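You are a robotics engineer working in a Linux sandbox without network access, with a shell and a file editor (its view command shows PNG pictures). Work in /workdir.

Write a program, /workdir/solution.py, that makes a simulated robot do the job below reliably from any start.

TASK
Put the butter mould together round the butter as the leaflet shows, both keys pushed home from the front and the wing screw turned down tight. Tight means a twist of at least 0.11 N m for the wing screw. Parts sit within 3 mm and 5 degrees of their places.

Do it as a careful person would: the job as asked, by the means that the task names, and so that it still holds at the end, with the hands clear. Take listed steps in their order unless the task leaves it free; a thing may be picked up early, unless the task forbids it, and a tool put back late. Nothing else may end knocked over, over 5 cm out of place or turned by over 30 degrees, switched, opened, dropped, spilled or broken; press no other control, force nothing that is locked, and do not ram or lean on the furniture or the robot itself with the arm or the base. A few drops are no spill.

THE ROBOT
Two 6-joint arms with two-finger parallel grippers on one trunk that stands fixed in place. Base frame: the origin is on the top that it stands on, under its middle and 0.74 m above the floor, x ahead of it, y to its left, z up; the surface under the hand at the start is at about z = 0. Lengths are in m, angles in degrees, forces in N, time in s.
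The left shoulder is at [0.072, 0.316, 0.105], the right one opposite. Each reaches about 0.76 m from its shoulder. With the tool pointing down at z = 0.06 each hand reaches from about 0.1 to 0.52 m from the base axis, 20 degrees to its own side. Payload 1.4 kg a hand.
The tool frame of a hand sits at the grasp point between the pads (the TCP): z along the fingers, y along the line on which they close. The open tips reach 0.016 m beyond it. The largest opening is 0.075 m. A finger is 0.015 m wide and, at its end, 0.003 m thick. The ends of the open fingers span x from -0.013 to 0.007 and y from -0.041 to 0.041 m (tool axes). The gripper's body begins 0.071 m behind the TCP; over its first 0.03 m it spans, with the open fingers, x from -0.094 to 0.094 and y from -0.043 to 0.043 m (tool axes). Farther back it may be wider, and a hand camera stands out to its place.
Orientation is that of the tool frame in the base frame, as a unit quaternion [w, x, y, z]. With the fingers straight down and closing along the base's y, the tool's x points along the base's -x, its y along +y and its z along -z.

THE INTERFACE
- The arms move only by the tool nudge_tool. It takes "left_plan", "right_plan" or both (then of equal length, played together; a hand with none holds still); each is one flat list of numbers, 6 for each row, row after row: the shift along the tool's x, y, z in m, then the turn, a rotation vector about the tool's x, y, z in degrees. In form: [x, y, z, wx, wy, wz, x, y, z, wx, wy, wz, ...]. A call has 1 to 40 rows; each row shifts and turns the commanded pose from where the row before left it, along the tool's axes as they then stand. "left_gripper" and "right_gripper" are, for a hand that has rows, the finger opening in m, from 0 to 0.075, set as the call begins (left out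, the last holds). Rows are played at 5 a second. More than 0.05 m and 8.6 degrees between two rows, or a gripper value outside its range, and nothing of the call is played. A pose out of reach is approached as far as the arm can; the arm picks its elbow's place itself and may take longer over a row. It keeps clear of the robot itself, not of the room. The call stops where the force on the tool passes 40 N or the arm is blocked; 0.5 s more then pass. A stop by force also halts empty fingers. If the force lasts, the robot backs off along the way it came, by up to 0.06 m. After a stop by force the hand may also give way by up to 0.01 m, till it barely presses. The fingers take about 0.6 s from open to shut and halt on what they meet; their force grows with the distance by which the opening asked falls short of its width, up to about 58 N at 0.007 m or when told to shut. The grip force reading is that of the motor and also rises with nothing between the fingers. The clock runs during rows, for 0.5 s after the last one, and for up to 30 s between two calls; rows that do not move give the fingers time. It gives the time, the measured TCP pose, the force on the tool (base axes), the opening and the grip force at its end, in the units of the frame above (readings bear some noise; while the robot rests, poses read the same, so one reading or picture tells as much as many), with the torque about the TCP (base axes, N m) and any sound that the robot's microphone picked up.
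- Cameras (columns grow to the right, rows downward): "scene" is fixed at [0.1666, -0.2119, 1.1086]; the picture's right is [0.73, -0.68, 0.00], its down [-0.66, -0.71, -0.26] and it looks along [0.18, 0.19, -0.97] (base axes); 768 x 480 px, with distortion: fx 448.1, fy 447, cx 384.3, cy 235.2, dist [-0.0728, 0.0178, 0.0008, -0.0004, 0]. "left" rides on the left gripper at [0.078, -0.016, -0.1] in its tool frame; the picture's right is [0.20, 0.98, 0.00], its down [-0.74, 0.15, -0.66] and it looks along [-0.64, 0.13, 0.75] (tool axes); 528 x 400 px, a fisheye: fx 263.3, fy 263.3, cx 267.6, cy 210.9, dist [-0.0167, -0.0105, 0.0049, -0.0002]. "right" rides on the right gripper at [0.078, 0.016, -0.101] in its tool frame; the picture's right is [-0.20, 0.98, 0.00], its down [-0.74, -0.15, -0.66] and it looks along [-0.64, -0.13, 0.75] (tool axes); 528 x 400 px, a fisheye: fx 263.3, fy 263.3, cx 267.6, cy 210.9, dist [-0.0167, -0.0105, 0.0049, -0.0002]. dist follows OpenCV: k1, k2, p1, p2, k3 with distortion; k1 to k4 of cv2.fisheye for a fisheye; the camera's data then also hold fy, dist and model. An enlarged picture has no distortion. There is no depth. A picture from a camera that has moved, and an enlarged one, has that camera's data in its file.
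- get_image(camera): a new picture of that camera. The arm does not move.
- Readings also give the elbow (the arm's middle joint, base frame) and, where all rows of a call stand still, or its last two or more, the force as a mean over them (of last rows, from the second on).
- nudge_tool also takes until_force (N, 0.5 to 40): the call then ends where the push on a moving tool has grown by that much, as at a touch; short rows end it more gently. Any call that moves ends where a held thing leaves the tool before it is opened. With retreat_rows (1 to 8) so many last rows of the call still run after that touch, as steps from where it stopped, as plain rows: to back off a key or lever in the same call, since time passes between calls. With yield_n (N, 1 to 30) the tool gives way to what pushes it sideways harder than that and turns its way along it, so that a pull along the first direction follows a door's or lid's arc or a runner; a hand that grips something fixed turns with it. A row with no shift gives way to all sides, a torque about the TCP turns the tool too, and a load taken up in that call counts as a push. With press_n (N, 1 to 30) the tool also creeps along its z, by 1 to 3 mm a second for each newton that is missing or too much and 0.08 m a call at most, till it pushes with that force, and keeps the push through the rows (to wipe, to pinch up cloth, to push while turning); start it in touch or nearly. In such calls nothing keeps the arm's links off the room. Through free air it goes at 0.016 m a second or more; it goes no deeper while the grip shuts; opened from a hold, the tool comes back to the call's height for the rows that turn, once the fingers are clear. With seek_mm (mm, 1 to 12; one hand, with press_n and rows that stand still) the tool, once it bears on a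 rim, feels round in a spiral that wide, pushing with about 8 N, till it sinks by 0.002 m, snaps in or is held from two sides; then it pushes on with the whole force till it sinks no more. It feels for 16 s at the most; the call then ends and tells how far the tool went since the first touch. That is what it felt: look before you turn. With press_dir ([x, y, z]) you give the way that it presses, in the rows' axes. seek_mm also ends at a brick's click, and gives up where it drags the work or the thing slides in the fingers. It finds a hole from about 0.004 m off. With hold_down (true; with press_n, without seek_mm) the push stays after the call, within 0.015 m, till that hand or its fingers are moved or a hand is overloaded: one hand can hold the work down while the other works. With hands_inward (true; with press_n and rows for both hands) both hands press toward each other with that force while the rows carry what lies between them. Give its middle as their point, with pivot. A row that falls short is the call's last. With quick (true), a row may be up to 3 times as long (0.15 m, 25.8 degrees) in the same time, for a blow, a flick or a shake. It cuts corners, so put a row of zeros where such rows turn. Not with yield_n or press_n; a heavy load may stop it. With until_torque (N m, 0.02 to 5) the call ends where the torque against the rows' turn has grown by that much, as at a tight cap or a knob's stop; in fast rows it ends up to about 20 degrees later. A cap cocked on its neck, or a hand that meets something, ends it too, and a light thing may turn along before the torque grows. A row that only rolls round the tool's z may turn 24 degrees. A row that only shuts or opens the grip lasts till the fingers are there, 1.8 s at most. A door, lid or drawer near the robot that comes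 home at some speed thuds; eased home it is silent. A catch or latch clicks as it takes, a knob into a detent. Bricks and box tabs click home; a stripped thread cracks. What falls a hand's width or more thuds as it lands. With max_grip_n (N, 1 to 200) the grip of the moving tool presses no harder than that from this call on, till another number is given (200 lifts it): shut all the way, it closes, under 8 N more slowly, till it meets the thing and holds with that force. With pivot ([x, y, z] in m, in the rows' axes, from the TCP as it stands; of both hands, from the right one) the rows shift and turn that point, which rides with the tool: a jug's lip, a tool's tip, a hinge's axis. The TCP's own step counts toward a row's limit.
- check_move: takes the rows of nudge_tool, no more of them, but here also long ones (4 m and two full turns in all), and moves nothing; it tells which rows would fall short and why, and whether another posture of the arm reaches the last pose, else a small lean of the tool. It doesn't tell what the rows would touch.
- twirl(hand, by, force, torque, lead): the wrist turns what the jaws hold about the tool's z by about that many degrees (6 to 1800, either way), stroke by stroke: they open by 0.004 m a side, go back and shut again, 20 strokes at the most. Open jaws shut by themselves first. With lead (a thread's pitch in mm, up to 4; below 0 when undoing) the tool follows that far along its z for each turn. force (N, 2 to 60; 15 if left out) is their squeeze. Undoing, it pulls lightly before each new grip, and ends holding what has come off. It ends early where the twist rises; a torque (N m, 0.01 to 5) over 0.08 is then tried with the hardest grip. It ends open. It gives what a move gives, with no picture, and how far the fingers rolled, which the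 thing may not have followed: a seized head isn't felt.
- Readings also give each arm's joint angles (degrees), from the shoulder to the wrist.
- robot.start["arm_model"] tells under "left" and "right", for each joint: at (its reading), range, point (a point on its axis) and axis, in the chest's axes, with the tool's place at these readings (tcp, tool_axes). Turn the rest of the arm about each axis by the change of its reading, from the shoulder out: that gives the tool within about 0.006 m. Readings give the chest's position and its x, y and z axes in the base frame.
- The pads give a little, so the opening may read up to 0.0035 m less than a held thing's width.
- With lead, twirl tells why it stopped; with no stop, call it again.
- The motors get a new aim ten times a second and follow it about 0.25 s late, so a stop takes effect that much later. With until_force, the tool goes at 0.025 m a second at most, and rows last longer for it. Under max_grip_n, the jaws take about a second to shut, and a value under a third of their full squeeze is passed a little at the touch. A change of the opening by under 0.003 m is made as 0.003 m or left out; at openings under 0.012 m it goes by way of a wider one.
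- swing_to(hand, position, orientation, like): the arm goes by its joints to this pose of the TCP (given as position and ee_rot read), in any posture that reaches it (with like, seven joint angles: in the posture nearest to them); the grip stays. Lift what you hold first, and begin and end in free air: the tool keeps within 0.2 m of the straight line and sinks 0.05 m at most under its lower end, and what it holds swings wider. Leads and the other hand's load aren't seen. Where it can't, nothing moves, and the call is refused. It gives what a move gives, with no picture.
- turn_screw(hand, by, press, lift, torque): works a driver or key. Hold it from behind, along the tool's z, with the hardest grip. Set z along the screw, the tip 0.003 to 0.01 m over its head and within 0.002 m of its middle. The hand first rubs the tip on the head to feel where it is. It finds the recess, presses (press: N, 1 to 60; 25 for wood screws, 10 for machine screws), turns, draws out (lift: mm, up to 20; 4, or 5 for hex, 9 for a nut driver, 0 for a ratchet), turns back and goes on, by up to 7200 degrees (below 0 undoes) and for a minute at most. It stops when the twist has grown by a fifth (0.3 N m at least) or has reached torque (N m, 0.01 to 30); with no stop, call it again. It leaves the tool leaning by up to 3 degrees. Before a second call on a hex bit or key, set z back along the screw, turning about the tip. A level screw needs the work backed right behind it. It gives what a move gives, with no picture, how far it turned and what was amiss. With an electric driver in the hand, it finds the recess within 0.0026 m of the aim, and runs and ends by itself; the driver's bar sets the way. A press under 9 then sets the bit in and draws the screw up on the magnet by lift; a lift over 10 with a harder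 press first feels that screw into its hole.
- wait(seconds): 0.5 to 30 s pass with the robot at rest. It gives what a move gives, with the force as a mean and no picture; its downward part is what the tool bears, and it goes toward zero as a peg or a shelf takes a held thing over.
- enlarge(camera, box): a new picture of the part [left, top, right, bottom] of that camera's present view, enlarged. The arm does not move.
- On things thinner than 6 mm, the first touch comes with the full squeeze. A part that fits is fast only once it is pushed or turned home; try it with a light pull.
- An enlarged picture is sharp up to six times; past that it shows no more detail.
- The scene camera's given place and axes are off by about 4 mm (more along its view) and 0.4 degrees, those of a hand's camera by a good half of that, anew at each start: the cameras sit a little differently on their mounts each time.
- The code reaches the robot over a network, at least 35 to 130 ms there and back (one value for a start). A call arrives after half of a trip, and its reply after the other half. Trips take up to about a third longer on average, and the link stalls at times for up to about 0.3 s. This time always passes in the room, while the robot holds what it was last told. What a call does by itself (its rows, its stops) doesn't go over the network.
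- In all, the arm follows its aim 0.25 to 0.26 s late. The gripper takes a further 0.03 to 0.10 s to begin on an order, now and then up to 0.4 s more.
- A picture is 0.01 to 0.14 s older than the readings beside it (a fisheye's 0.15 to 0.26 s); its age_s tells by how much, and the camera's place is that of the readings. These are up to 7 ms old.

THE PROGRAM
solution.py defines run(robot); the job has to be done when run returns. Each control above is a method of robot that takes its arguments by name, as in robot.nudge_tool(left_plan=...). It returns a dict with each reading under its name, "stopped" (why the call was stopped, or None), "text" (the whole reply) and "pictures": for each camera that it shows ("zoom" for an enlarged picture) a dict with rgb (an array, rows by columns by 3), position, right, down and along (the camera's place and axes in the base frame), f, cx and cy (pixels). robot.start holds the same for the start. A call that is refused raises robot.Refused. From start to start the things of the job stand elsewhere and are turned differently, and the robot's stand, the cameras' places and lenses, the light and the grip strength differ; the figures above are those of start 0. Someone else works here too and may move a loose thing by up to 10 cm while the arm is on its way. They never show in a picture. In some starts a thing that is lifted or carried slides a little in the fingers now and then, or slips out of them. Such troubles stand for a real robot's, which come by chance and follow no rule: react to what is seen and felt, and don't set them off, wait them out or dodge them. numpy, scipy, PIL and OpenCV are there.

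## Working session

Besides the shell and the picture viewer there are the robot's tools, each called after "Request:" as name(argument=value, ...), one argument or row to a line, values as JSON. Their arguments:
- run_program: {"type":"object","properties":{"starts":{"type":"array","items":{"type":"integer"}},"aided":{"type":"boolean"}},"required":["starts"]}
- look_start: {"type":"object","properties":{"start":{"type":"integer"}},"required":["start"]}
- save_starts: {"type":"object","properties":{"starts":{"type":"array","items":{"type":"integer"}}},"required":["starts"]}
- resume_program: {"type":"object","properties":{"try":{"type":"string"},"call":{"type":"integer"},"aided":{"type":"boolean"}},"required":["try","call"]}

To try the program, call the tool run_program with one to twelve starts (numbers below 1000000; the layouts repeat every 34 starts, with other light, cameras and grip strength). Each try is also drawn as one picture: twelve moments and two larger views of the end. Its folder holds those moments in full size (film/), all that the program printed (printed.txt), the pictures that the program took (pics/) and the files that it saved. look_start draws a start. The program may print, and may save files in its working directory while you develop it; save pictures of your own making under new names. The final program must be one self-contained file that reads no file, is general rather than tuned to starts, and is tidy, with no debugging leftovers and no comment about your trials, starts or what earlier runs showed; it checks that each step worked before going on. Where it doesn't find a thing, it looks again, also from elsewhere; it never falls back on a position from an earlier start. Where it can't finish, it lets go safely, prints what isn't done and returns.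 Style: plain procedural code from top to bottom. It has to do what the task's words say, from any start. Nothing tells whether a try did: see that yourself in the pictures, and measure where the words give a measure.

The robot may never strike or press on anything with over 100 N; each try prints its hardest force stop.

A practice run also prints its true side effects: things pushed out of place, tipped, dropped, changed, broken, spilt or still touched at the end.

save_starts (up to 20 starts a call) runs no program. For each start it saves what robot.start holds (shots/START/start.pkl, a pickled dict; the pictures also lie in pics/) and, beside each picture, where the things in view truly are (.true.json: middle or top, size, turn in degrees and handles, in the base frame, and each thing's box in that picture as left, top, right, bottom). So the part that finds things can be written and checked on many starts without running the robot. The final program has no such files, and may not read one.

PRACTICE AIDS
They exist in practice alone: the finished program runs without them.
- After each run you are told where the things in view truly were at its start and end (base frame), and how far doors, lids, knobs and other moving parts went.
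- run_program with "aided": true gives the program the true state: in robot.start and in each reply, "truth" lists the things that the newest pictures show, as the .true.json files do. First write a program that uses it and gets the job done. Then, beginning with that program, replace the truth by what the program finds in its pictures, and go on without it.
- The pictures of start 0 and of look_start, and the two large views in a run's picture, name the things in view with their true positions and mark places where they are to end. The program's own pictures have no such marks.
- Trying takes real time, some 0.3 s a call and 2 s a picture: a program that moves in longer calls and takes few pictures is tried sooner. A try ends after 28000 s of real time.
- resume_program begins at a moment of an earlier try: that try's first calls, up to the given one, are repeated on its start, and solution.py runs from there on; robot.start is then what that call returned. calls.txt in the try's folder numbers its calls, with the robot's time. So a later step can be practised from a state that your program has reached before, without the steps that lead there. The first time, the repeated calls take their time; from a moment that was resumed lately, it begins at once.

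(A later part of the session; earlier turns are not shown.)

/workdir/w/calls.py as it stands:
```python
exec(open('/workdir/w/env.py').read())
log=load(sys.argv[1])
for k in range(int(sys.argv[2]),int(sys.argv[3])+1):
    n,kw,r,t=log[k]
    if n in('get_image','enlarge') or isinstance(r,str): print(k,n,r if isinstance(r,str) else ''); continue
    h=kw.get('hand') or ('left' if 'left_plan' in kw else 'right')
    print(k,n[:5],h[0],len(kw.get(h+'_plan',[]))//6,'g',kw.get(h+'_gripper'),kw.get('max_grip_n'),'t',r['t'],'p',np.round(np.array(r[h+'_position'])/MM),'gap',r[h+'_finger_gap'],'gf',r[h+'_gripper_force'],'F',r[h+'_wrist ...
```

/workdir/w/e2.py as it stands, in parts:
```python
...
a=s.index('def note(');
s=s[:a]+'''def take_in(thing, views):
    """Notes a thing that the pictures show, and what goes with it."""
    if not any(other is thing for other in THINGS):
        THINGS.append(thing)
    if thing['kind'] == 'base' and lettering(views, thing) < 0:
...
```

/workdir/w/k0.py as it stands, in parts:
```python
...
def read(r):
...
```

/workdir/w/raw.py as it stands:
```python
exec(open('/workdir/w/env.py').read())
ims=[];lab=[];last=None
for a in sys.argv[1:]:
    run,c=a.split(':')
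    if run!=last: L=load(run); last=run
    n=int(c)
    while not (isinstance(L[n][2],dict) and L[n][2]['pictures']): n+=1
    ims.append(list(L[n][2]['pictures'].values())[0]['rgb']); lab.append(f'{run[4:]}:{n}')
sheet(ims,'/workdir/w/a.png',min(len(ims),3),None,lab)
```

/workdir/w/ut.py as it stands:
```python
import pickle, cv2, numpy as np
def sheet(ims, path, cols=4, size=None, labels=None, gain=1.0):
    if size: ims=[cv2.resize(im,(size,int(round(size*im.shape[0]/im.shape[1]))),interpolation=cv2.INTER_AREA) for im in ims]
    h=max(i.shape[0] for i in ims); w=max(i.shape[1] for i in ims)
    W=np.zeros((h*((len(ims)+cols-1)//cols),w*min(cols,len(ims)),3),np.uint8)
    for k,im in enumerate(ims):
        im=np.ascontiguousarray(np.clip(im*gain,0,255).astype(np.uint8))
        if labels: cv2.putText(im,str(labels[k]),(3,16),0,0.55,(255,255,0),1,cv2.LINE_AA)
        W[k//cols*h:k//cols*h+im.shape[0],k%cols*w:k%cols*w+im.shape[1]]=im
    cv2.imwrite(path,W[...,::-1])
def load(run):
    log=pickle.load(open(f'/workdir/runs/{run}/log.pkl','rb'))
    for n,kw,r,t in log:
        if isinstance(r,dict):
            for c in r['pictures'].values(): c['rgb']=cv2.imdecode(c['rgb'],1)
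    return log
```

```bash
cd /workdir; cat s/c_vision.py
```

```text
# ---------------------------------------------------------------- pictures: lens, colours, edges

COLOURS = {  # log red/green, log green/blue and log brightness, each against the table's: mean and spread
    'table': ((0.0, 0.0, -0.1), (0.07, 0.07, 0.45)),
    'wood': ((0.42, 0.52, 0.25), (0.10, 0.11, 0.40)),
    'walnut': ((0.46, 0.38, -0.50), (0.12, 0.11, 0.30)),
    'butter': ((0.29, 0.70, 0.60), (0.07, 0.11, 0.25)),
    'white': ((0.20, 0.20, 0.55), (0.07, 0.08, 0.25)),
    'robot': ((0.19, 0.17, -0.75), (0.07, 0.07, 0.35)),
}


def lens(view, X):
    """The pixels of points in the camera's frame."""
    if view.get('model') == 'fisheye':
        r = np.hypot(X[..., 0], X[..., 1]) + 1e-9
        angle = np.minimum(np.arctan2(r, X[..., 2]), 1.4)
        scale = angle * np.polyval(np.r_[view['dist'][::-1], 1], angle * angle) / r
        x, y = scale * X[..., 0], scale * X[..., 1]
    else:
        z = np.maximum(X[..., 2], MM)
        x, y = X[..., 0] / z, X[..., 1] / z
        if 'dist' in view:
            k1, k2, p1, p2, k3 = view['dist']
            r2 = np.minimum(x * x + y * y, 2.0)
            scale = 1 + r2 * (k1 + r2 * (k2 + r2 * k3))
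            x, y = x * scale + 2 * p1 * x * y + p2 * (r2 + 2 * x * x), y * scale + p1 * (r2 + 2 * y * y) + 2 * p2 * x * y
    return np.stack([view['f'] * x + view['cx'] - 0.5, view.get('fy', view['f']) * y + view['cy'] - 0.5], -1)


def pixels(view, points):
    return lens(view, apply(inv(view['pose']), points))


def in_picture(view, uv, border=4):
    height, width = view['rgb'].shape[:2]
    ok = (uv[..., 0] > border) & (uv[..., 0] < width - 1 - border) & (uv[..., 1] > border) & (uv[..., 1] < height - 1 - border)
    return ok & (norm(uv - (view['cx'], view['cy'])) < 275 - border) if view.get('model') == 'fisheye' else ok


def lookup(image, uv):
    """The picture's values at these pixels, zero outside it."""
    u, v = (uv[..., 0] + 0.5).astype(int), (uv[..., 1] + 0.5).astype(int)
    height, width = image.shape[:2]
    return image[np.clip(v, 0, height - 1), np.clip(u, 0, width - 1)] * ((u >= 0) & (u < width) & (v >= 0) & (v < height))


def tone(view):
    if 'tone' not in view:
        view['tone'] = cv2.GaussianBlur(np.log(view['rgb'].astype(np.float32) + 14), (0, 0), 0.8)
    return view['tone']


def yellowness(view):
    """A picture in which butter stands out from all else, whatever the shadows."""
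    if 'yellowness' not in view:
        view['yellowness'] = tone(view) @ np.float32([-1.5, 3, -1.5])
    return view['yellowness']


def image_of(view, butter):
    return yellowness(view) if butter else tone(view)


def colours(view):
    """For each material, how likely each pixel shows it."""
    if 'colours' not in view:
        wide = tone(view.get('whole', view))[::3, ::3].reshape(-1, 3)
        bluish = wide[(wide[:, 2] - wide[:, 0] > 0.15) & (wide[:, 1] > 3.8)]
        red, green, blue = cv2.split(tone(view) - (np.median(bluish, 0) if len(bluish) > 300 else np.float32([4.4, 4.6, 4.8])))
        features = red - green, green - blue, green
        cost = np.array([sum(((f - m) / s)**2 for f, m, s in zip(features, *model)) for model in COLOURS.values()])
        likely = (1 + cost / 4)**-3.5
        view['colours'] = dict(zip(COLOURS, likely / likely.sum(0)))
    return view['colours']


def edge_maps(view, blur, butter):
    """For twelve directions, how near each pixel is to an edge across that direction."""
    if (blur, butter) not in view:
        smooth = cv2.GaussianBlur(image_of(view, butter), (0, 0), 1.0)
        gx, gy = cv2.Sobel(smooth, cv2.CV_32F, 1, 0) / 4, cv2.Sobel(smooth, cv2.CV_32F, 0, 1) / 4
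        xx, xy, yy = (g if butter else cv2.transform(g, np.ones((1, 3))) for g in (gx * gx, gx * gy, gy * gy))
        power, angle = view.get('mask', 1) * (xx + yy) / (xx + yy + 0.06**2), np.arctan2(2 * xy, xx - yy)
        reach = cv2.getStructuringElement(cv2.MORPH_ELLIPSE, (blur, blur))
        maps = [cv2.dilate(np.uint8(255 * power * np.exp(4 * np.cos(angle - k * np.pi / 6) - 4)), reach) for k in range(12)]
        view[blur, butter] = np.array([cv2.GaussianBlur(m, (0, 0), 0.5 + blur / 3) for m in maps])
    return view[blur, butter]


def edge_support(maps, uv, normals):
    k = np.round(np.arctan2(normals[..., 1], normals[..., 0]) * 12 / np.pi).astype(int) % 12
    u, v = (uv[..., 0] + 0.5).astype(int), (uv[..., 1] + 0.5).astype(int)
    return maps[k, np.clip(v, 0, maps.shape[1] - 1), np.clip(u, 0, maps.shape[2] - 1)] / 255


def edges_across(image, uv, normals, reach):
    """The places and strengths of the four strongest edges along each normal."""
    s = np.arange(-reach - 2, reach + 3, dtype=np.float32)
    profile = 0
    for aside in (-2, 0, 2):
        xy = np.float32(uv[:, None] + normals[:, None] * s[:, None] + aside * (normals[:, ::-1] * (1, -1))[:, None])
        profile = profile + cv2.remap(image, xy[..., 0], xy[..., 1], cv2.INTER_LINEAR, borderMode=cv2.BORDER_REPLICATE) / 3
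    slope = norm(np.atleast_3d(profile[:, 2:] - profile[:, :-2]))
    a, b, c = slope[:, :-2], slope[:, 1:-1], slope[:, 2:]
    peaks, places = np.where((b >= a) & (b > c), b, 0), s[2:-2] + 0.5 * (a - c) / np.minimum(a - 2 * b + c, -1e-6)
    best = np.argsort(-peaks, 1)[:, :4]
    return np.take_along_axis(places, best, 1), np.take_along_axis(peaks, best, 1)


# ---------------------------------------------------------------- fitting the shapes to pictures

def covers(view, scene):
    """All that can hide something in this picture, as prisms with their pose."""
    found = [(SHAPES[thing['kind']]['prisms'], thing['pose']) for thing in scene]
    return found + [(prisms, view['pose'] @ T) for prisms, T in view['grippers']]


def in_sight(view, points, scene, owner=None):
    """Which points the camera sees; a point that is sunk a little in another thing than its owner still counts."""
    free, eye = in_picture(view, pixels(view, points)), view['pose'][:3, 3]
    for prisms, T in covers(view, scene):
        if free.any():
            lead = 0 if owner and T is owner['pose'] else 4 * MM
            free[free] = ~hidden(prisms, apply(inv(T), points[free] + lead * unit(eye - points[free])), apply(inv(T), eye))
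    return free


def outline(view, thing, scene, spacing):
    """The thing's edges as the picture should show them: pixels, normals, and how a twist moves them."""
    body, T, C = SHAPES.get(thing['kind'], FINGER), thing['pose'], view['pose']
    to_eye = apply(inv(T), C[:3, 3]) - body['points']
    rim = ((body['n1'] * to_eye).sum(1) > 0) != ((body['n2'] * to_eye).sum(1) > 0)
    middle, across = body['n1'] + body['n2'], np.cross(body['along'], to_eye)
    facing = unit(np.where(rim[:, None], across * np.sign((across * middle).sum(1))[:, None], middle))
    rounded = body['points'] + body['bevel'][:, None] * (facing - middle / (1 + (body['n1'] * body['n2']).sum(1))[:, None])
    points = apply(T, rounded * (1, thing.get('squeezed', 1), 1))
    uv = pixels(view, points)
    tangent = pixels(view, points + 1.5 * MM * body['along'] @ T[:3, :3].T) - uv
    spaced = np.diff(np.floor(np.cumsum(np.minimum(norm(tangent) / spacing, 1))), prepend=0) > 0
    too_fine = body['printed'] & (view['f'] * MM < 2.5 * norm(to_eye))
    i = np.flatnonzero(spaced & (rim | ~(body['smooth'] | (body['colour'] == 'butter'))) & ~too_fine & in_picture(view, uv))
    i = i[in_sight(view, apply(T, body['points'][i] + 0.2 * MM * body['outward'][i]), scene, thing)]
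    points, uv = points[i], uv[i]
    slope = np.stack([pixels(view, points + 1e-5 * e) - uv for e in np.eye(3)], -1) / 1e-5
    return dict(view=view, thing=thing, uv=uv, normals=unit(tangent[i, ::-1] * (-1, 1)), scale=view['f'] / norm(points - C[:3, 3]),
                butter=thing['kind'] == 'butter', motion=np.concatenate([slope, np.cross(points[:, None], slope)], -1))


def freedom(T, shifts, turns):
    """Twists, as columns, for shifts (mm) along and turns (degrees) about the axes of T."""
    spread = np.r_[np.multiply(shifts, MM), np.multiply(turns, DEG)]
    R = T[:3, :3]
    return (np.block([[R, skew(T[:3, 3]) @ R], [np.zeros((3, 3)), R]]) * spread)[:, spread > 0]


def sliding(thing, shifts, turns):
    return freedom(shift(*thing['pose'][:3, 3]), (shifts, shifts, 0), (0, 0, turns))


def together(items, twists):
    return [(item, twists) for item in items]


def fit(views, fitted, scene, doubts, blurs=(), tolerances=(3, 1.5, 0.8, 0.5)):
    """Moves cameras and things till the edges of the fitted things match the pictures.

    Each doubt is a list of (view or thing, twists of one standard deviation), moved by the same unknowns. With blurs a
    random search comes first. Each fitted thing is rated; the unknowns are returned, doubt by doubt."""
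    ends = np.cumsum([doubt[0][1].shape[1] for doubt in doubts])
    items = {id(item): item for item in views + fitted + [item for doubt in doubts for item, _ in doubt]}
    moves = {key: np.zeros((6, ends[-1])) for key in items}
    for doubt, end in zip(doubts, ends):
        for item, twists in doubt:
            moves[id(item)][:, end - twists.shape[1]:end] += twists
    x = np.zeros(ends[-1])
    for tolerance in ([None] if blurs else []) + list(tolerances):
        terms = [outline(view, thing, scene, 5 if tolerance else 9) for view in views for thing in fitted]
        terms = [term for term in terms if len(term['uv']) > 3]
        for term in terms:
            term['slope'] = term['motion'] @ (moves[id(term['thing'])] - moves[id(term['view'])])
        step = refining_step(terms, x, tolerance) if tolerance or not terms else searching_step(terms, len(x), blurs)
        x += step
        for key, item in items.items():
            item['pose'] = screw_motion(moves[key] @ step) @ item['pose']
    for thing in fitted:
        rate(thing, [term for term in terms if term['thing'] is thing])
    rate(fitted[0], [term for term in terms if term['thing'] is fitted[0] or term['thing'].get('on') is fitted[0]])
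    return np.split(x, ends[:-1])


def rate(thing, terms):
    """Notes how many of its edges show, how well they match, and how well those match that hold it in the weakest direction."""
    weights = np.concatenate([term['weight'] for term in terms] + [np.zeros(5)])
    across = [np.einsum('ni,nij->nj', term['normals'], term['motion'][..., :2]) / term['scale'][:, None] for term in terms]
    holds = (np.vstack(across + [np.zeros((5, 2))]) @ disc(1, corners=16).T)**2
    thing.update(edges=len(weights) - 5, match=weights.mean(), weakest=((weights @ holds + 3) / (holds.sum(0) + 5)).min())


def searching_step(terms, unknowns, blurs):
    rng = np.random.default_rng(0)
    slopes = np.concatenate([term['slope'].reshape(-1, unknowns) for term in terms])
    strength, directions = np.linalg.eigh(slopes.T @ slopes / len(slopes))
    tries = rng.normal(size=(900, unknowns)) * (np.arange(900) > 0)[:, None]
    for blur in blurs:
        score = sum(edge_support(edge_maps(t['view'], blur, t['butter']), t['uv'] + np.moveaxis(t['slope'] @ tries.T, 2, 0), t['normals']).sum(1) for t in terms)
        best = tries[np.argsort(0.004 * (tries**2).sum(1) - score / (len(slopes) / 2))[:30]]
        jitter = np.minimum(0.5, 0.25 * blur / np.sqrt(np.abs(strength) + 1e-9))
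        tries = np.repeat(best, 30, 0) + (rng.normal(size=tries.shape) * jitter) @ directions.T
        tries[::30] = best
    return best[0]


def refining_step(terms, x, tolerance):
    for term in terms:
        image = image_of(term['view'], term['butter'])
        term['places'], term['powers'] = edges_across(image, term['uv'], term['normals'], int(3 * tolerance + 3))
        term['rate'] = np.einsum('ni,nip->np', term['normals'], term['slope'])
    step = np.zeros(len(x))
    for _ in range(6):
        H, g = np.eye(len(x)), -(x + step)
        for term in terms:
            spread = np.hypot(min(tolerance, term['thing'].get('leash', tolerance)), 0.15 * MM * term['scale'])
            misses = term['places'] - (term['rate'] @ step)[:, None]
            good = term['powers']**2 / (term['powers']**2 + 0.06**2) * np.exp(-0.5 * (misses / (1.5 * spread[:, None]))**2)
            term['weight'] = good.max(1)
            weighted = term['rate'].T * term['weight'] / (3 * spread)**2
            H, g = H + weighted @ term['rate'], g + weighted @ misses[np.arange(len(good)), good.argmax(1)]
        step = step + np.linalg.solve(H, g)
    return step
```

```bash
cd /workdir; python3 w/raw.py 040_start15:190 040_start15:201 040_start15:205 040_start15:209 040_start2:218 040_start2:226 && cp w/a.png w/b.png; python3 w/show2.py 040_start2:215b 040_start2:218b 040_start2:226b; cat s/g_survey.py | head -75; python3 w/calls.py 040_start15 192 200 | cut -c1-260
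```

```text
# ---------------------------------------------------------------- surveying the table, and learning how far the readings are off

SURVEY = np.array([(20, -20, 5, 80, -20, 95), (-25, -20, -5, 84, 0, 0), (-5, 5, -10, 75, 30, -90), (20, -10, -5, 82, 5, -105)]) * DEG
OFFSET_SPREAD = np.array([2, 1, 1, 1.5, 3.5, 3.5]) * DEG
LYING_SCREW = turn('x', 105 * DEG)
ATTITUDES = {'screw': (UPRIGHT, LYING_SCREW)}
FALLEN = {kind: [turn(axis, angle * DEG) for angle in angles] for kind, axis, angles in (
    ('pattern', 'x', [180]), ('butter', 'x', []), ('side', 'x', [90, -90]), ('end', 'x', [90, -90]), ('press', 'x', [118, -118, 180]),
    ('bar', 'x', [180]), ('key', 'y', [90, -90, 180]), ('screw', 'x', [-105]))}


def picture(hand):
    arm = ARMS[hand]
    view = dict(ROBOT['robot'].get_image(camera=hand)['pictures'][hand])
    arm['q'] = joints_for(hand, camera_as_read(view) @ inv(arm['given_mount'])) + arm['offset']
    if arm['load']:
        arm['load'].update(pose=tool(hand) @ arm['held'], squeezed=min(1, arm['gap'] / 0.05) if arm['load']['kind'] == 'butter' else 1)
    pose = tool(hand) @ arm['mount']
    grippers = [(gripper_prisms(ARMS[each]['gap']), inv(pose) @ tool(each)) for each in SIDE if each == hand or ARMS[each]['load']]
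    return dict(view, hand=hand, read=arm['q'] - arm['offset'], pose=pose, grippers=grippers)


def enlarged(view, points):
    """A sharper picture of the part of this one that holds these points."""
    uv = np.clip(pixels(view, points), 30, np.array(view['rgb'].shape[1::-1]) - 30)
    box = np.r_[uv.min(0) - 25, uv.max(0) + 25].astype(int).tolist()
    zoom = ROBOT['robot'].enlarge(camera=view['hand'], box=box)['pictures']['zoom']
    return dict(zoom, whole=view, **{key: view[key] for key in ('hand', 'pose', 'grippers')})


def measure_mount(hand):
    """Finds from the open fingers, seen against the table, how the camera sits on the hand."""
    arm, view = ARMS[hand], picture(hand)
    fingers = [dict(kind='finger', pose=tool(hand) @ np.diag((1, side, 1, 1)) @ shift(y=arm['gap'] / 2)) for side in (-1, 1)]
    views = [view] + [enlarged(view, apply(finger['pose'], FINGER['points'])) for finger in fingers]
    for each in views:
        each['grippers'] = []
    fit(views[:1], fingers, [], [together(views, freedom(tool(hand), (3, 3, 3), (0, 0, 0)))], (9, 5, 3), (2, 1))
    fit(views, fingers, [], [together(views, freedom(tool(hand), (2, 2, 2), (0.2, 0.2, 0.2)))], tolerances=(2, 1, 0.6))
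    if min(finger['match'] for finger in fingers) > 0.6:
        arm['mount'] = inv(tool(hand)) @ view['pose']


def wobble(view, size=1.0):
    """How far a hand's camera may be from where the corrected readings put it."""
    return freedom(view['pose'] @ shift(z=-0.05), [1.5 * size] * 3, [0.5 * size] * 3)


def survey_pictures():
    views = []
    for hand in SIDE:
        park(OTHER[hand])
        for q in own_side(hand, SURVEY):
            travel(hand, q, opening=0.075)
            views.append(picture(hand))
    return views


def set_offsets(views, offsets):
    for hand, arm in ARMS.items():
        arm['usual'] = offsets[hand]
        set_offset(hand, offsets[hand])
    for view in views:
        view['pose'] = forward(view['hand'], view['read'] + offsets[view['hand']]) @ ARMS[view['hand']]['mount']


def rough_offsets(views):
    """The joints' offsets that make the sightings of the larger things agree from picture to picture."""
    kinds, sightings = ('base', 'full rack', 'bar', 'butter', 'pattern', 'press'), []
    for view in views:
        scene = []
        for k, kind in enumerate(kinds):
            thing = find(kind, [view], scene, count=3, lean=3.0)
192 nudge l 6 g None None t 287.6 p [404. -80.  28.] gap 0.0722 gf 0.1 F [5.0, -2.6, 2.1] left joints allow a turn about the tool's z of=[70.0, -160.0] 
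193 nudge l 1 g 0.0475 5 t 290.0 p [404. -81.  27.] gap 0.048 gf 4.4 F [-2.6, 3.2, 0.5] left joints allow a turn about the tool's z of=[70.0, -160.0] 
194 nudge l 1 g 0.0 5 t 290.8 p [404. -81.  27.] gap 0.048 gf 4.7 F [-2.6, 1.7, 0.9] left joints allow a turn about the tool's z of=[70.0, -160.0] 
195 nudge l 4 g None None t 292.3 p [401. -77.  40.] gap 0.048 gf 3.6 F [-1.6, 1.8, -4.5] left joints allow a turn about the tool's z of=[70.0, -160.0] 
196 nudge l 3 g None None t 294.1 p [404. -79.  79.] gap 0.0334 gf 0.1 F [1.2, -1.3, 1.4] left joints allow a turn about the tool's z of=[70.0, -160.0] stopped in row 3 (left hand)=the held thing left the tool; the commanded pose is now the measured one stoppe
197 swing l 0 g None None t 294.9 p [404. -79.  79.] gap 0.0184 gf 0.2 F [1.2, -0.9, 0.3] 
198 nudge l 1 g 0.0 5 t 295.8 p [404. -79.  79.] gap 0.0013 gf 0.1 F [4.4, -1.8, 1.1] left joints allow a turn about the tool's z of=[70.0, -160.0] 
199 nudge l 1 g 0.0133 200 t 296.9 p [404. -79.  79.] gap 0.013 gf 0.0 F [0.2, 0.8, 0.6] left joints allow a turn about the tool's z of=[70.0, -160.0] 
200 nudge l 10 g None None t 299.5 p [406. -78. 195.] gap 0.013 gf 0.2 F [8.0, -6.6, 4.5] left joints allow a turn about the tool's z of=[70.0, -10.0] 
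```

View /workdir/w/b.png

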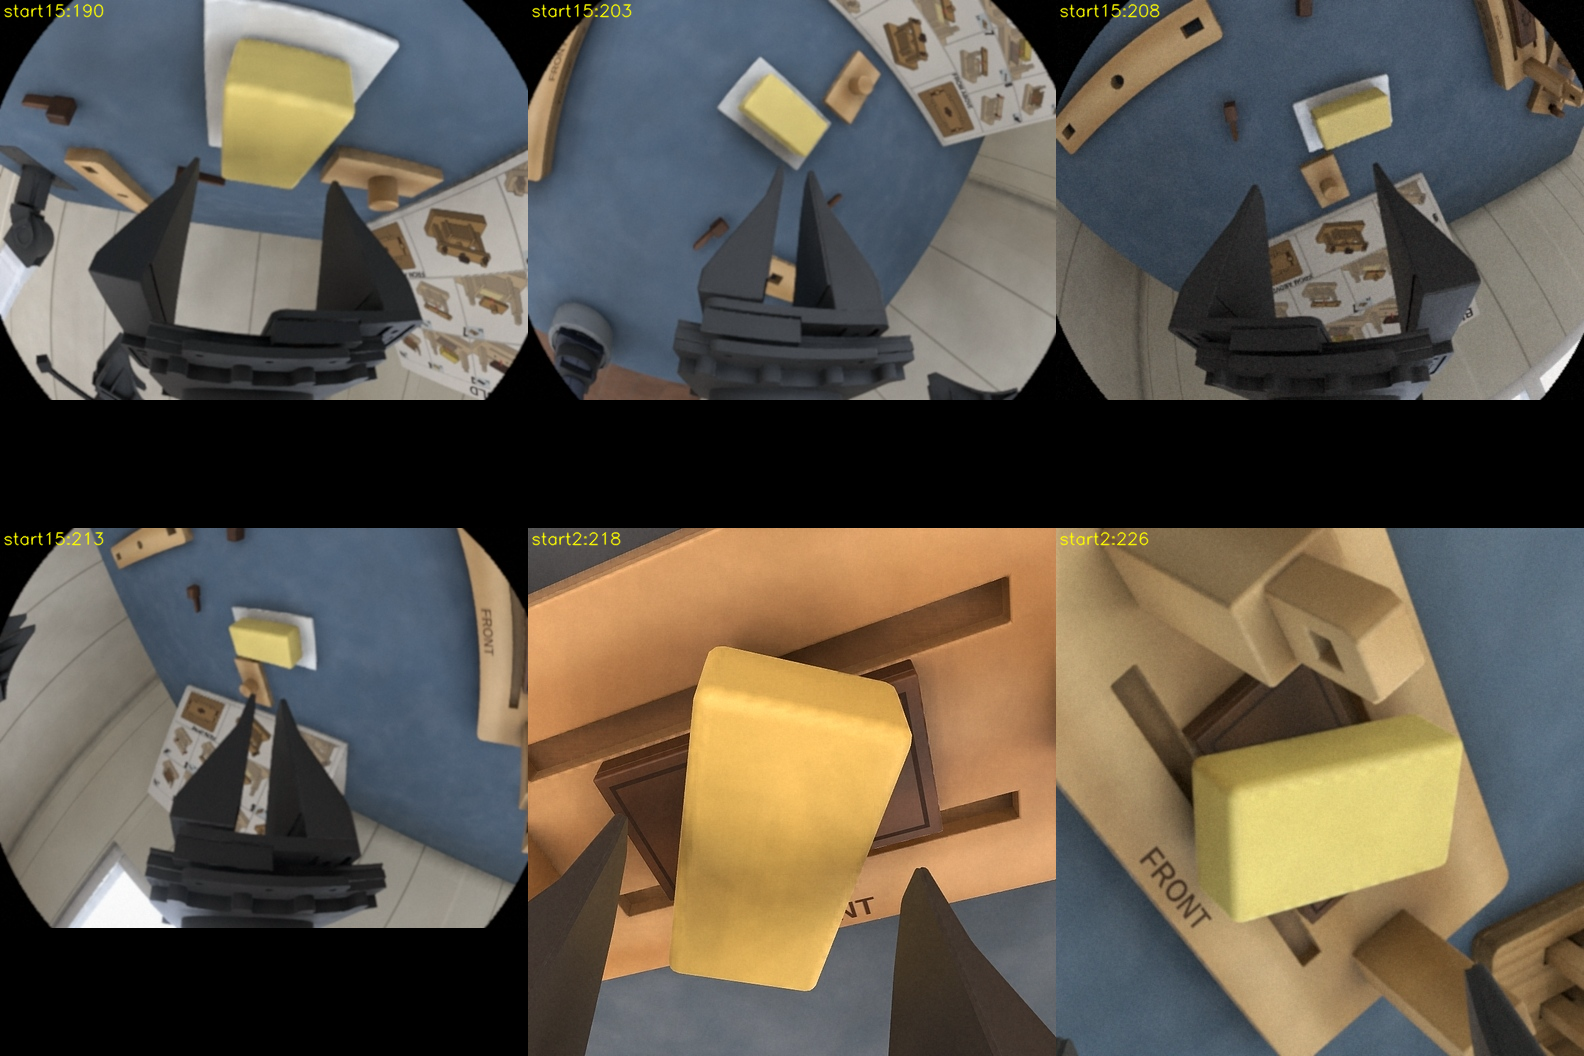

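View /workdir/w/a.png

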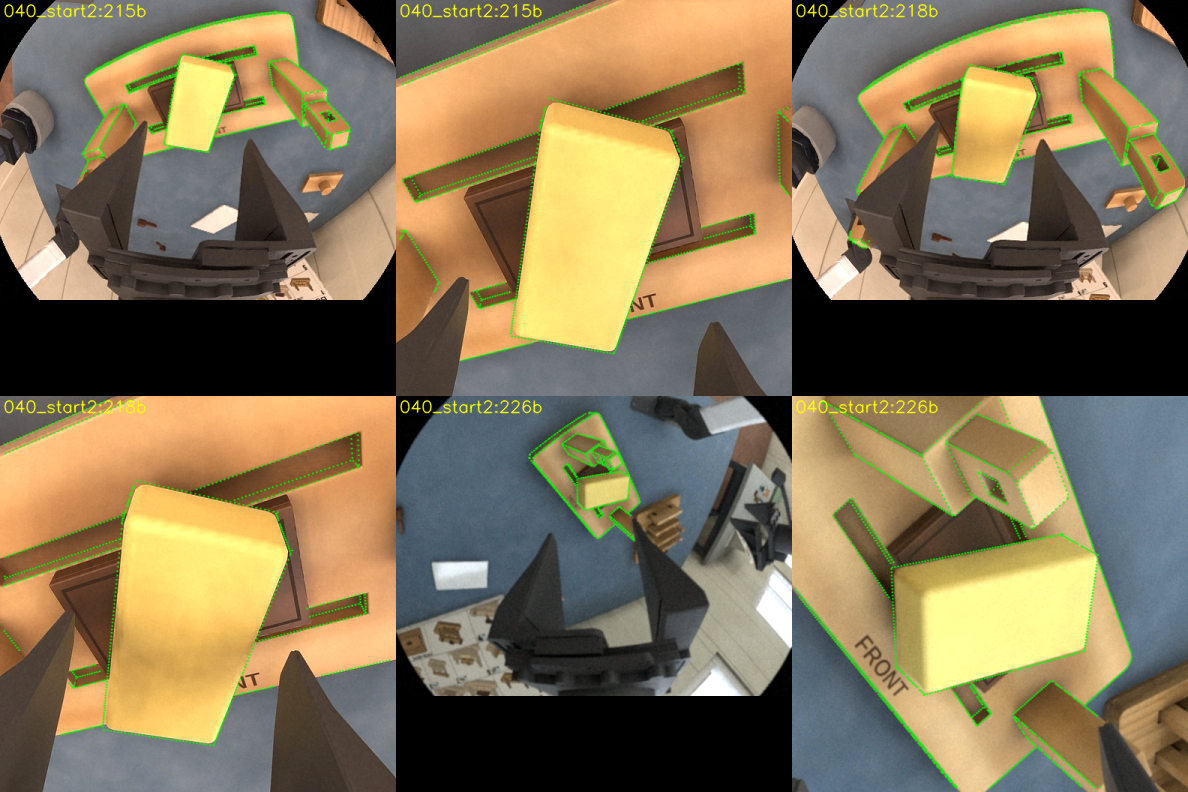

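```bash
cd /workdir; ls runs/040_start15; grep -n -i "butter" runs/040_start15/*.txt | grep -v trace | head -5 | cut -c1-300; grep -n "butter" s/b_shapes.py; cat > w/t50.py <<'E'
exec(open('/workdir/w/env.py').read())
L=load('040_start15'); ims=[]
for n,(u,v) in ((203,(255,112)),(208,(295,112)),(213,(268,112))):
    im=L[n][2]['pictures']; im=list(im.values())[0]['rgb']
    ims.append(cv2.resize(im[v-66:v+66,u-66:u+66],None,fx=4,fy=4,interpolation=cv2.INTER_CUBIC))
sheet(ims,'/workdir/w/a.png',3,None,['a','b','c'])
E
python3 w/t50.py
```

```text
calls.txt
falls.pkl
film
film.png
log.pkl
marks.pkl
pics
printed.txt
solution.py
states.pkl
trace.txt
runs/040_start15/printed.txt:1:Stopped because the butter cannot be found. Not done: butter, back side, front side, first end board, second end board, pressing block, bridge bar, first key, second key, wing screw, tightening the wing screw.
146:    'butter': shape('butter', [prism(rect(95.6, 50.8), 0, 32.2, bevel=3.2)]),
```

View /workdir/w/a.png

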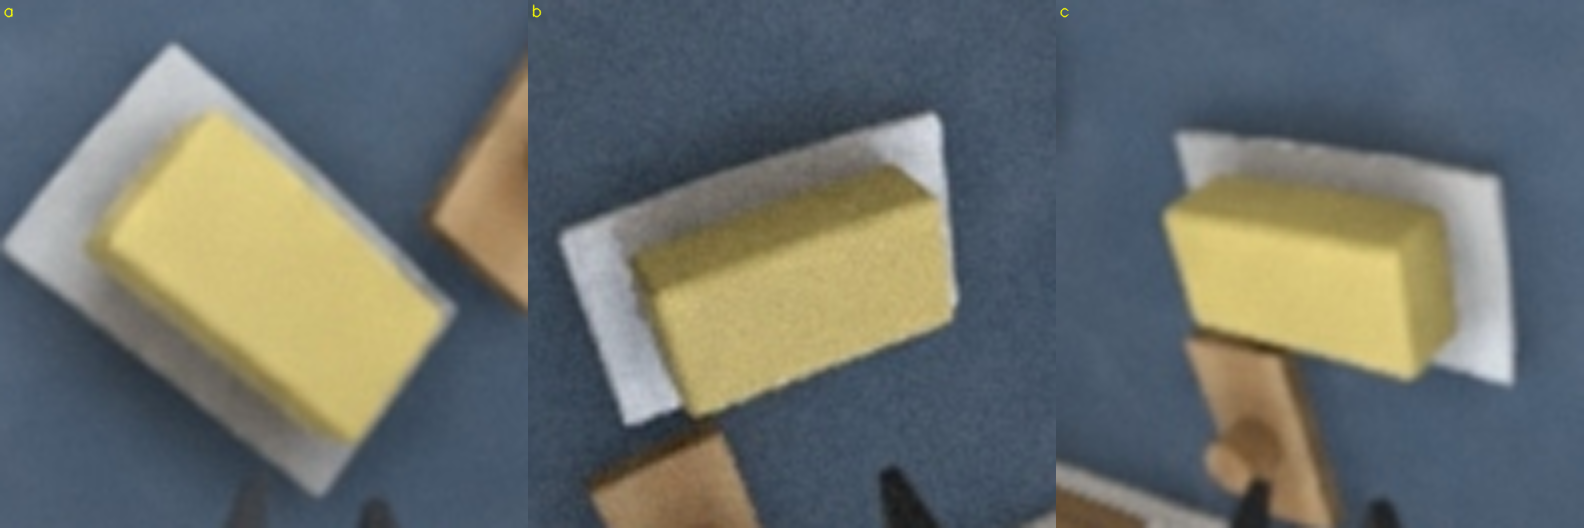

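```bash
cd /workdir; cat w/t44.py; ls runs | tr '\n' ' '; grep -l "left the tool" runs/0[2-4]*/trace.txt | while read f; do echo "== $f"; grep -n -B0 "left the tool" $f | grep STOPPED | cut -c1-60; done
```

```text
exec(open('/workdir/w/ut.py').read()) if 0 else None
exec(open('/workdir/w/env.py').read())
import re
for run in sys.argv[1:]:
    tr=open(f'runs/{run}/trace.txt').read().split('\n'); L=None; pk=None; o=[]
    for l in tr:
        if ' pick ' in l and 'TROUBLE' not in l: pk=l.split()
        if 'STOPPED' in l and 'left the tool' in l:
            L=L or load(run); n=int(l.split()[0]); h=pk[2]
            n0=max(i for i in range(n) if L[i][0]=='nudge_tool' and L[i][1].get(h+'_gripper')==0)
            p0=np.array(L[n0][2][h+'_position']); p=np.array(L[n][2][h+'_position'])
            o.append(f"{n}:{pk[3]} d{np.round((p-p0)/MM)} dt{L[n][2]['t']-L[n0][2]['t']:.0f} {'SOUND' if any('SOUND' in x and abs(int(x.split()[0])-n)<2 for x in tr if x) else ''}")
        m=re.search(r'load m(\S+)/\d+ slip \[ *(\S+) +(\S+) +(\S+) *\] \[ *(\S+) +(\S+) +(\S+) *\]',l)
        if m and (abs(float(m[4]))>4 or abs(float(m[2]))>4 or abs(float(m[6]))>4): o.append(f"{l.split()[0]}:slide {pk[3]} {m[2]},{m[4]},{m[6]}")
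    if o: print(run,' | '.join(o),flush=True)
001_start0 004_start0 005_start0 006_start0 007_start0 008_start0 009_start0 009_start10 009_start23 009_start4 010_start18 010_start22 011_start13 011_start17 012_start0 012_start17 012_start3 012_start7 013_start0 014_start0 015_start0 016_start1 016_start3 016_start4 016_start6 017_start1 018_start1 018_start3 018_start6 018_start7 019_start3 020_start3 021_start3 022_start3 023_start3 024_start3 025_start3 026_start3 027_start3 028_start3 029_start0 029_start1 029_start10 029_start13 029_start17 029_start2 029_start21 029_start4 029_start5 029_start6 029_start7 029_start8 030_start0 031_start1 031_start10 031_start11 031_start13 031_start17 031_start18 031_start2 031_start21 031_start22 031_start7 031_start8 031_start9 032_start7 033_start7 034_start7 035_start8 036_start10 036_start11 036_start12 036_start14 036_start15 036_start16 036_start17 036_start18 036_start21 036_start22 036_start7 036_start8 037_start10 038_start16 039_start16 040_start0 040_start1 040_start10 040_start14 040_start15 040_start18 040_start2 040_start22 040_start3 040_start4 040_start6 040_start9 == runs/029_start17/trace.txt
108: 292 STOPPED stopped in row 4 (left hand): the held thin
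== runs/029_start7/trace.txt
10:  38 STOPPED stopped in row 3 (left hand): the held thing
44: 127 STOPPED stopped in row 3 (left hand): the held thing
== runs/031_start1/trace.txt
194: 577 STOPPED stopped in row 6 (left hand): the held thin
== runs/031_start10/trace.txt
37: 124 STOPPED stopped in row 1 (right hand): the held thin
== runs/031_start11/trace.txt
41: 138 STOPPED stopped in row 1 (left hand): the held thing
111: 322 STOPPED stopped in row 5 (left hand): the held thin
== runs/031_start2/trace.txt
49: 164 STOPPED stopped in row 1 (right hand): the held thin
== runs/031_start7/trace.txt
56: 190 STOPPED stopped in row 4 (right hand): the held thin
== runs/031_start8/trace.txt
61: 194 STOPPED stopped in row 1 (left hand): the held thing
== runs/036_start15/trace.txt
77: 244 STOPPED stopped in row 5 (left hand): the held thing
== runs/036_start16/trace.txt
20:  78 STOPPED stopped in row 5 (left hand): the held thing
== runs/036_start7/trace.txt
18:  75 STOPPED stopped in row 29 (left hand): the held thin
== runs/040_start15/trace.txt
59: 196 STOPPED stopped in row 3 (left hand): the held thing
== runs/040_start22/trace.txt
107: 389 STOPPED stopped in row 3 (left hand): the held thin
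```

```bash
cd /workdir; python3 w/t44.py 029_start{0,1,2,4,5,6,7,8,10,13,17,21} 031_start{1,2,7,8,9,10,11,13,17,18,21,22} 036_start{7,8,10,11,12,14,15,16,17,18,21,22} 040_start{15,22} 2>&1 | cut -c1-330
```

```text
029_start0 111:slide butter 2.3,-8.4,-2.9 | 114:slide butter 2.5,-8.7,-3.1 | 134:slide butter 4.1,10.3,0.1 | 223:slide side -0.7,-5.1,-1.7
029_start1 88:slide pattern 3.7,-3.,5.9
029_start4 128:slide butter -0.8,-18.4,-0.8 | 131:slide butter -0.7,-18.8,-1.1
029_start6 107:slide pattern -2.3,-6.2,1.6
029_start7 38:bar d[ 1. -0. 62.] dt3  | 127:pattern d[ 1. -2. 49.] dt3  | 207:slide butter -0.6,-10.7,1.2 | 284:slide side -0.3,-7.4,1.
029_start8 128:slide pattern 2.1,-8.1,-5.7
029_start10 64:slide pattern 6.5,-10.,-0.
029_start13 204:slide butter 1.5,4.8,0.2
029_start17 65:slide pattern -2.7,-6.5,1.5 | 292:end d[ 1. -2. 75.] dt3 
029_start21 121:slide butter -1.8,4.2,1.1
031_start1 173:slide butter 1.2,4.3,-0.4 | 177:slide butter 0.9,4.7,-0.6 | 544:slide bar 1.2,-6.5,-0.5 | 548:slide bar 1.1,-6.1,-0.3 | 577:bar d[-45.  82. 185.] dt6 
031_start2 164:butter d[ 273. -153.   17.] dt53 
031_start7 53:slide bar -0.9,-7.,-1.2 | 58:slide bar -0.9,-7.,-1.2 | 190:butter d[114.  24.  34.] dt50 
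031_start8 194:butter d[ -92. -152.   14.] dt45  | 749:slide key 0.1,-4.7,-0.1
031_start9 211:slide butter -0.4,4.7,-0.2
031_start10 124:butter d[183.  60.  12.] dt60 
031_start11 138:butter d[283. 183.  13.] dt85  | 191:slide side 0.7,-20.6,-0.5 | 322:end d[-0. -1. 79.] dt3 
031_start17 224:slide side 4.,-5.3,-5.
031_start18 204:slide butter -0.,5.1,-0.1
031_start21 176:slide butter -0.4,4.7,0.9
036_start7 75:key d[ -25. -297.  229.] dt44  | 372:slide butter 0.6,4.7,-1.1 | 703:slide end 4.,5.6,-1.1
036_start8 370:slide end -1.2,4.1,0.1 | 432:slide end 4.5,6.9,-8.4 | 491:slide end 4.4,6.8,-8.4 | 542:slide end 4.4,6.8,-8.4 | 601:slide end 4.5,6.8,-8.5 | 652:slide end 4.5,6.7,-8.5 | 711:slide end 4.5,6.9,-8.5 | 718:slide end 4.5,6.5,-8.6 | 1178:slide screw -0.4,4.7,0.4
036_start11 462:slide bar -1.5,-7.5,5.
036_start14 502:slide press 1.8,-6.3,-0.9
036_start15 60:slide bar 0.1,-4.4,0.5 | 178:slide butter 1.4,-11.4,-1.6 | 182:slide butter 0.7,-11.3,-1.8 | 207:slide butter -3.5,-14.1,5.3 | 244:side d[-2. -1. 95.] dt4 
036_start16 78:pattern d[ 14.   8. 197.] dt6 
040_start15 196:butter d[-0.  2. 52.] dt3 
040_start22 389:pattern d[-1.  1. 63.] dt3  | 665:slide side 41.6,32.2,-119.4 | 744:slide side 101.8,32.,0.1 | 748:slide side 101.9,31.9,0.1
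```

```bash
cd /workdir; for s in 1 6 18; do echo "=== $s"; awk '/DROP/{n=NR} {a[NR]=$0} END{for(i=n-3;i<=NR&&i<n+28;i++)print a[i]}' runs/040_start$s/trace.txt | cut -c1-150; done
```

```text
=== 1
 325   gap 9.2
 329   look l | load m0.73/75 slip [-3.6 -0.8 -5.8] [ 0.1 -1.7  0. ]
 329 insert back side
 331 DROP side (298.1,252.4,195.0,-160.2)
 332 TROUBLE insert dropped on purpose
 332 STEP recover+
 333 found_at_home False
 349   fallen_near side [300. 252.  25.] 0.13 (280.6,277.2,36.0,-159.0) [-0.   -0.69  0.73] m0.87/632 new 0.23
 363   fallen_near side [288. 257.  59.] 0.09 (286.2,276.5,34.7,-159.0) [-0.01 -0.68  0.73] m0.80/703 new 0.14
 363   settled (286.2,276.5,34.7,-159.0) [-0.01 -0.68  0.73] base
 363 STEP back side+
 363 push side (286.2,276.5,34.7,-159.0)
 363 TROUBLE push no hand can reach the side
 363 STEP recover++
 363 STEP back side++
 363 push side (286.2,276.5,34.7,-159.0)
 363 TROUBLE push no hand can reach the side
 363 STEP recover+++
 363 STEP back side+++
 363 push side (286.2,276.5,34.7,-159.0)
 363 TROUBLE push no hand can reach the side
 363 STEP recover++++
 363 STEP back side++++
 363 push side (286.2,276.5,34.7,-159.0)
 363 TROUBLE push no hand can reach the side
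 363 STEP recover+++++
 363 STEP back side+++++
 363 push side (286.2,276.5,34.7,-159.0)
 363 TROUBLE push no hand can reach the side
 363 STEP recover++++++
=== 6
 430   gap 9.2
 434   look l | load m0.76/119 slip [-1.2 -0.1  1.7] [-0.1  0.3  0. ]
 434 insert front side
 436 DROP side (421.2,600.0,260.2,-76.3)
 437 TROUBLE insert dropped on purpose
 437 STEP recover+++
 438 inspect side
 442   again l 0.37 w0.50
 444   again l 0.37 w0.53
 446   look l side m0.44/408 w0.54 shift [  6.6   6.8 -19.3]
 446 found_at_home False
 458   fallen_near side [422. 602.  25.] 0.13 (415.2,579.6,21.3,112.5) [0.   0.64 0.77] m0.88/731 new 0.24
 470   fallen_near side [434. 587.  46.] 0.09 (414.8,579.2,21.0,-67.3) [-0.01 -0.65  0.76] m0.89/892 new 0.29
 470   settled (414.8,579.2,21.0,-67.3) [-0.01 -0.65  0.76] rack
 470 STEP front side+
 470 push side (414.8,579.2,21.0,-67.3)
 470 TROUBLE push no hand can reach the side
 470 STEP recover++++
 470 STEP front side++
 470 push side (414.8,579.2,21.0,-67.3)
 470 TROUBLE push no hand can reach the side
 470 STEP recover+++++
 470 STEP front side+++
 470 push side (414.8,579.2,21.0,-67.3)
 470 TROUBLE push no hand can reach the side
 470 STEP recover++++++
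 470 STEP front side++++
 470 push side (414.8,579.2,21.0,-67.3)
 470 TROUBLE push no hand can reach the side
 470 STEP recover+++++++
 470 STEP front side+++++
=== 18
 362   look l side m0.72/431 w0.78 shift [-0.4 -1.   0.8]
 365   look l side m0.71/432 w0.78 shift [ 0.1 -0.5  0.2]
 367   gap 9.2
 369 DROP side (351.4,522.2,99.9,-88.1)
 370 TROUBLE pick dropped on purpose
 370 STEP recover++
 373 inspect side
 377   look l side m0.82/376 w0.84 shift [ 1.1  3.6 -3.2]
 377 found_at_home True
 377 STEP back side++
 377 pick left side (347.5,520.7,4.3,-88.0) grip [68.  0. 56.] tilt 0 lean 0  up [ 0.   -0.01  1.  ]
 381   look l side m0.77/410 w0.83 shift [-2.8  1.7 -2.6]
 384   look l side m0.68/434 w0.76 shift [-0.3 -0.7  0.4]
 386   gap 9.2
 390   look l | load m0.77/137 slip [ 1.5 -0.   0.7] [ 0.1 -0.7  0.1]
 390 insert back side
 394   look l base m0.74/624 w0.72 shift [ 3.8  2.7 -1.8] | load m0.78/133 off [-13.8   0.  169.6] [12.8 17.3  0.4]
 398   look l base m0.70/987 w0.67 shift [ 2.   1.9 -1.3] | load m0.76/134 off [-0.4 -7.  61.9] [ 0.  -0.1 -0.2]
 401   look l base m0.73/1028 w0.68 shift [-0.2  0.   0.1] | load m0.74/134 off [  0.8 -11.3  64.8] [-0.1 -0.2 -0. ]
 405   look l base m0.69/774 w0.67 shift [ 0.1 -1.   0.8] | load m0.72/136 off [-0.1 -1.2 11.4] [-0.2  0.1  0.1]
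 408   look l base m0.71/770 w0.69 shift [-0.5 -0.3 -0.7] | load m0.71/136 off [-0.2 -0.4 12.2] [-0.3  0.1  0.1]
 410   feed [-0.4 -0.6  0.7]
 412   look l base m0.71/783 w0.69 shift [-0.5  0.4  0.3] | load m0.71/122 off [-0.8  0.1  1. ] [-0.2  0.4 -0.4]
 417   look l side m0.72/241 w0.68 shift [0.9 0.7 0.5] at (0.5,32.1,23.3,179.8)
 417 STEP front side
 417 push side (250.1,398.6,5.3,24.5)
 417 TROUBLE push no hand can reach the side
 417 STEP recover+++
 419 STEP front side+
 419 push side (250.1,398.6,5.3,24.5)
 419 TROUBLE push no hand can reach the side
```

```bash
cd /workdir; for s in 3 9 14; do echo "=== $s"; awk '/DROP/{n=NR} {a[NR]=$0} END{for(i=n-1;i<=NR&&i<n+34;i++)print a[i]}' runs/040_start$s/trace.txt | cut -c1-150; done; echo; head -30 runs/040_start10/trace.txt | cut -c1-200
```

```text
=== 3
 350 insert first end board
 352 DROP end (329.4,273.7,133.4,-116.1)
 353 TROUBLE insert dropped on purpose
 353 STEP recover+
 356 inspect end
 360   look l end m0.78/237 w0.81 shift [  5.2  -3.6 -19.9]
 360 found_at_home True
 360 STEP first end board+
 360 pick left end (360.1,357.4,24.7,-84.2) grip [ 0.  0. 51.] tilt 0 lean 0  up [-0.01  0.09  1.  ]
 364   look l end m0.66/376 w0.76 shift [ -2.    4.5 -24.5]
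 367   look l end m0.32/388 w0.71 shift [-0.7 -0.3  0. ]
 367 TROUBLE pick the end is not where it was
 367 STEP recover++
 369 inspect end
 373   look l end m0.47/329 w0.68 shift [-3.5  2.  -1.9]
 373 inspect end
 377   look l end m0.78/302 w0.81 shift [  4.9  -4.5 -20.1]
 377 found_at_home True
 377 STEP first end board++
 377 pick left end (359.8,356.6,25.1,-84.1) grip [ 0.  0. 51.] tilt 0 lean 0  up [-0.01  0.09  1.  ]
 381   look l end m0.64/264 w0.80 shift [-3.4 -2.4  7.4]
 384   look l end m0.35/368 w0.71 shift [-1.5  0.8 -0.3]
 384 TROUBLE pick the end is not where it was
 384 STEP recover+++
 386 inspect end
 390   look l end m0.81/290 w0.81 shift [ -1.3   0.2 -12.3]
 390 found_at_home True
 390 STEP first end board+++
 390 pick left end (359.6,358.2,27.0,-84.1) grip [ 0.  0. 51.] tilt 0 lean 0  up [-0.03  0.09  1.  ]
 394   look l end m0.65/369 w0.75 shift [  1.7   4.5 -24.3]
 397   look l end m0.33/386 w0.71 shift [-0.6 -0.7 -0.2]
 397 TROUBLE pick the end is not where it was
 397 STEP recover++++
 399 inspect end
 403   look l end m0.54/301 w0.77 shift [-8.6  1.5  1. ]
=== 9
 524 insert first end board
 526 DROP end (401.0,320.2,220.5,-132.1)
 527 TROUBLE insert dropped on purpose
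 527 STEP recover++
 528 found_at_home False
 540   fallen_near end [401. 321.  25.] 0.13 (415.2,468.4,14.5,82.7) [ 0.01 -0.44  0.9 ] m0.68/291 new 0.13
 552   fallen_near end [403. 470.  40.] 0.07 (411.1,450.0,21.3,78.9) [-0.27 -0.21  0.94] m0.63/605 new 0.05
 552   settled (411.1,450.0,21.3,78.9) [-0.27 -0.21  0.94] rack
 552 STEP first end board+
 552 pick left end (411.1,450.0,21.3,78.9) grip [-10.   0.  51.] tilt 0 lean 0  up [-0.27 -0.21  0.94]
 556   look l end m0.80/228 w0.76 shift [-1.  -0.8 -0.3]
 559   look l end m0.31/375 w0.63 shift [-0.5 -0.7  0.7]
 559 TROUBLE pick the end is not where it was
 559 STEP recover+++
 561 inspect end
 565   look l end m0.51/313 w0.64 shift [-3.7 -0.3 -5.8]
 565 found_at_home False
 577   fallen_near end [408. 460.  25.] 0.13 (365.7,451.1,19.5,-99.0) [0.1  0.2  0.97] m0.73/369 new 0.14
 589   fallen_near end [361. 455.  47.] 0.07 (373.4,464.1,15.6,-98.0) [0.   0.39 0.92] m0.66/602 new 0.09
 589   settled (373.4,464.1,15.6,-98.0) [0.   0.39 0.92] rack
 589 STEP first end board++
 589 push end (373.4,464.1,15.6,-98.0)
 593   look l end m0.90/262 w0.83 shift [-3.8 -4.3  4.7]
 596   look l end m0.62/311 w0.80 shift [1.2 0.6 0.3]
 599   look l end m0.63/311 w0.80 shift [ 1.5 -0.5 -0.3]
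 602 inspect end
 606   look l end m0.50/187 w0.74 shift [-8.7 16.1 -7.9]
 606 inspect end
 610   look l end m0.77/333 w0.81 shift [ -5.4   2.  -16.5]
 610 found_at_home True
 610 pick left end (275.1,487.9,21.5,-99.6) grip [10.  0. 51.] tilt 0 lean 0  up [0.03 0.07 1.  ]
 614   look l end m0.68/273 w0.79 shift [-1.1 -1.5  6. ]
 617   look l end m0.39/387 w0.72 shift [-0.4 -0.3 -0.1]
 617 TROUBLE pick the end is not where it was
 617 STEP recover++++
=== 14
 286 insert back side
 288 DROP side (365.4,411.1,118.1,-132.3)
 289 TROUBLE insert dropped on purpose
 289 STEP recover++
 292 inspect side
 296   look l side m0.74/235 w0.75 shift [  0.2  -0.6 -11.7]
 296 found_at_home True
 296 STEP back side+
 296 pick left side (338.1,462.0,13.7,-97.9) grip [68.  0. 56.] tilt 0 lean 0  up [-0.05  0.23  0.97]
 300   look l side m0.52/237 w0.76 shift [-3.3 -2.   2.5]
 303   look l side m0.25/347 w0.59 shift [-0.3 -1.6 -0.9]
 303 TROUBLE pick the side is not where it was
 303 STEP recover+++
 305 inspect side
 309   look l side m0.62/360 w0.74 shift [ -1.3  -0.6 -10.7]
 309 found_at_home True
 309 STEP back side++
 309 pick left side (338.6,464.1,17.3,-97.3) grip [68.  0. 56.] tilt 8 lean 0  up [-0.1   0.23  0.97]
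 313   look l side m0.55/249 w0.74 shift [ 2.5 -1.7  2.7]
 316   look l side m0.26/389 w0.58 shift [-0.3 -0.8 -0.3]
 316 TROUBLE pick the side is not where it was
 316 STEP recover++++
 318 inspect side
 322   look l side m0.73/381 w0.76 shift [ 3.3  2.1 -8.7]
 322 found_at_home True
 322 STEP back side+++
 322 pick left side (336.4,451.8,17.2,-97.8) grip [68.  0. 56.] tilt 8 lean 0  up [-0.06  0.23  0.97]
 326   look l side m0.51/251 w0.69 shift [-5.3 -1.1  1.9]
 329   look l side m0.44/282 w0.66 shift [ 0.5 -1.9 -0.5]
 329 TROUBLE pick the side is not where it was
 329 STEP recover+++++
 331 inspect side
 335   look l side m0.65/324 w0.74 shift [  1.    1.5 -10.7]
 335 found_at_home True
 335 STEP back side++++

   7 mount [ 4.42 -3.17 -4.82 -0.07 -0.2  -0.06]
  12 mount [-0.33 -0.42  3.27 -0.13  0.09  0.12]
  38 lettering 0.19
  38 survey leaflet(706.0,-255.0,0.0,-91.0)0.00 base(236.7,53.3,0.0,72.0)0.79 rack(364.4,367.4,0.0,-108.6)0.83 bar(519.8,58.9,0.0,-84.4)0.86 butter(424.6,-116.5,5.0,-84.6)0.72 pattern(270.4,-182.8,0.0
  38 STEP pattern block
  38 push key (146.2,-232.9,0.0,9.0)
  41 TROUBLE play the right arm stopped: right hand out of reach, approached as far as the arm can
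  41 STEP recover
  42 TROUBLE recover a pose is beyond the right arm
  42 STEP recover+
  43 TROUBLE recover a pose is beyond the right arm
  43 STEP recover++
  44 TROUBLE recover a pose is beyond the right arm
  44 STEP recover+++
  45 TROUBLE recover a pose is beyond the right arm
  45 STEP recover++++
  46 TROUBLE recover a pose is beyond the right arm
  46 STEP recover+++++
  47 TROUBLE recover a pose is beyond the right arm
  47 STEP recover++++++
  48 TROUBLE recover a pose is beyond the right arm
  48 STEP recover+++++++
  49 TROUBLE recover a pose is beyond the right arm
  49 STEP recover++++++++
  50 TROUBLE recover a pose is beyond the right arm
  50 STEP recover+++++++++
  51 TROUBLE recover a pose is beyond the right arm
  51 STEP recover++++++++++
  52 TROUBLE recover a pose is beyond the right arm
```

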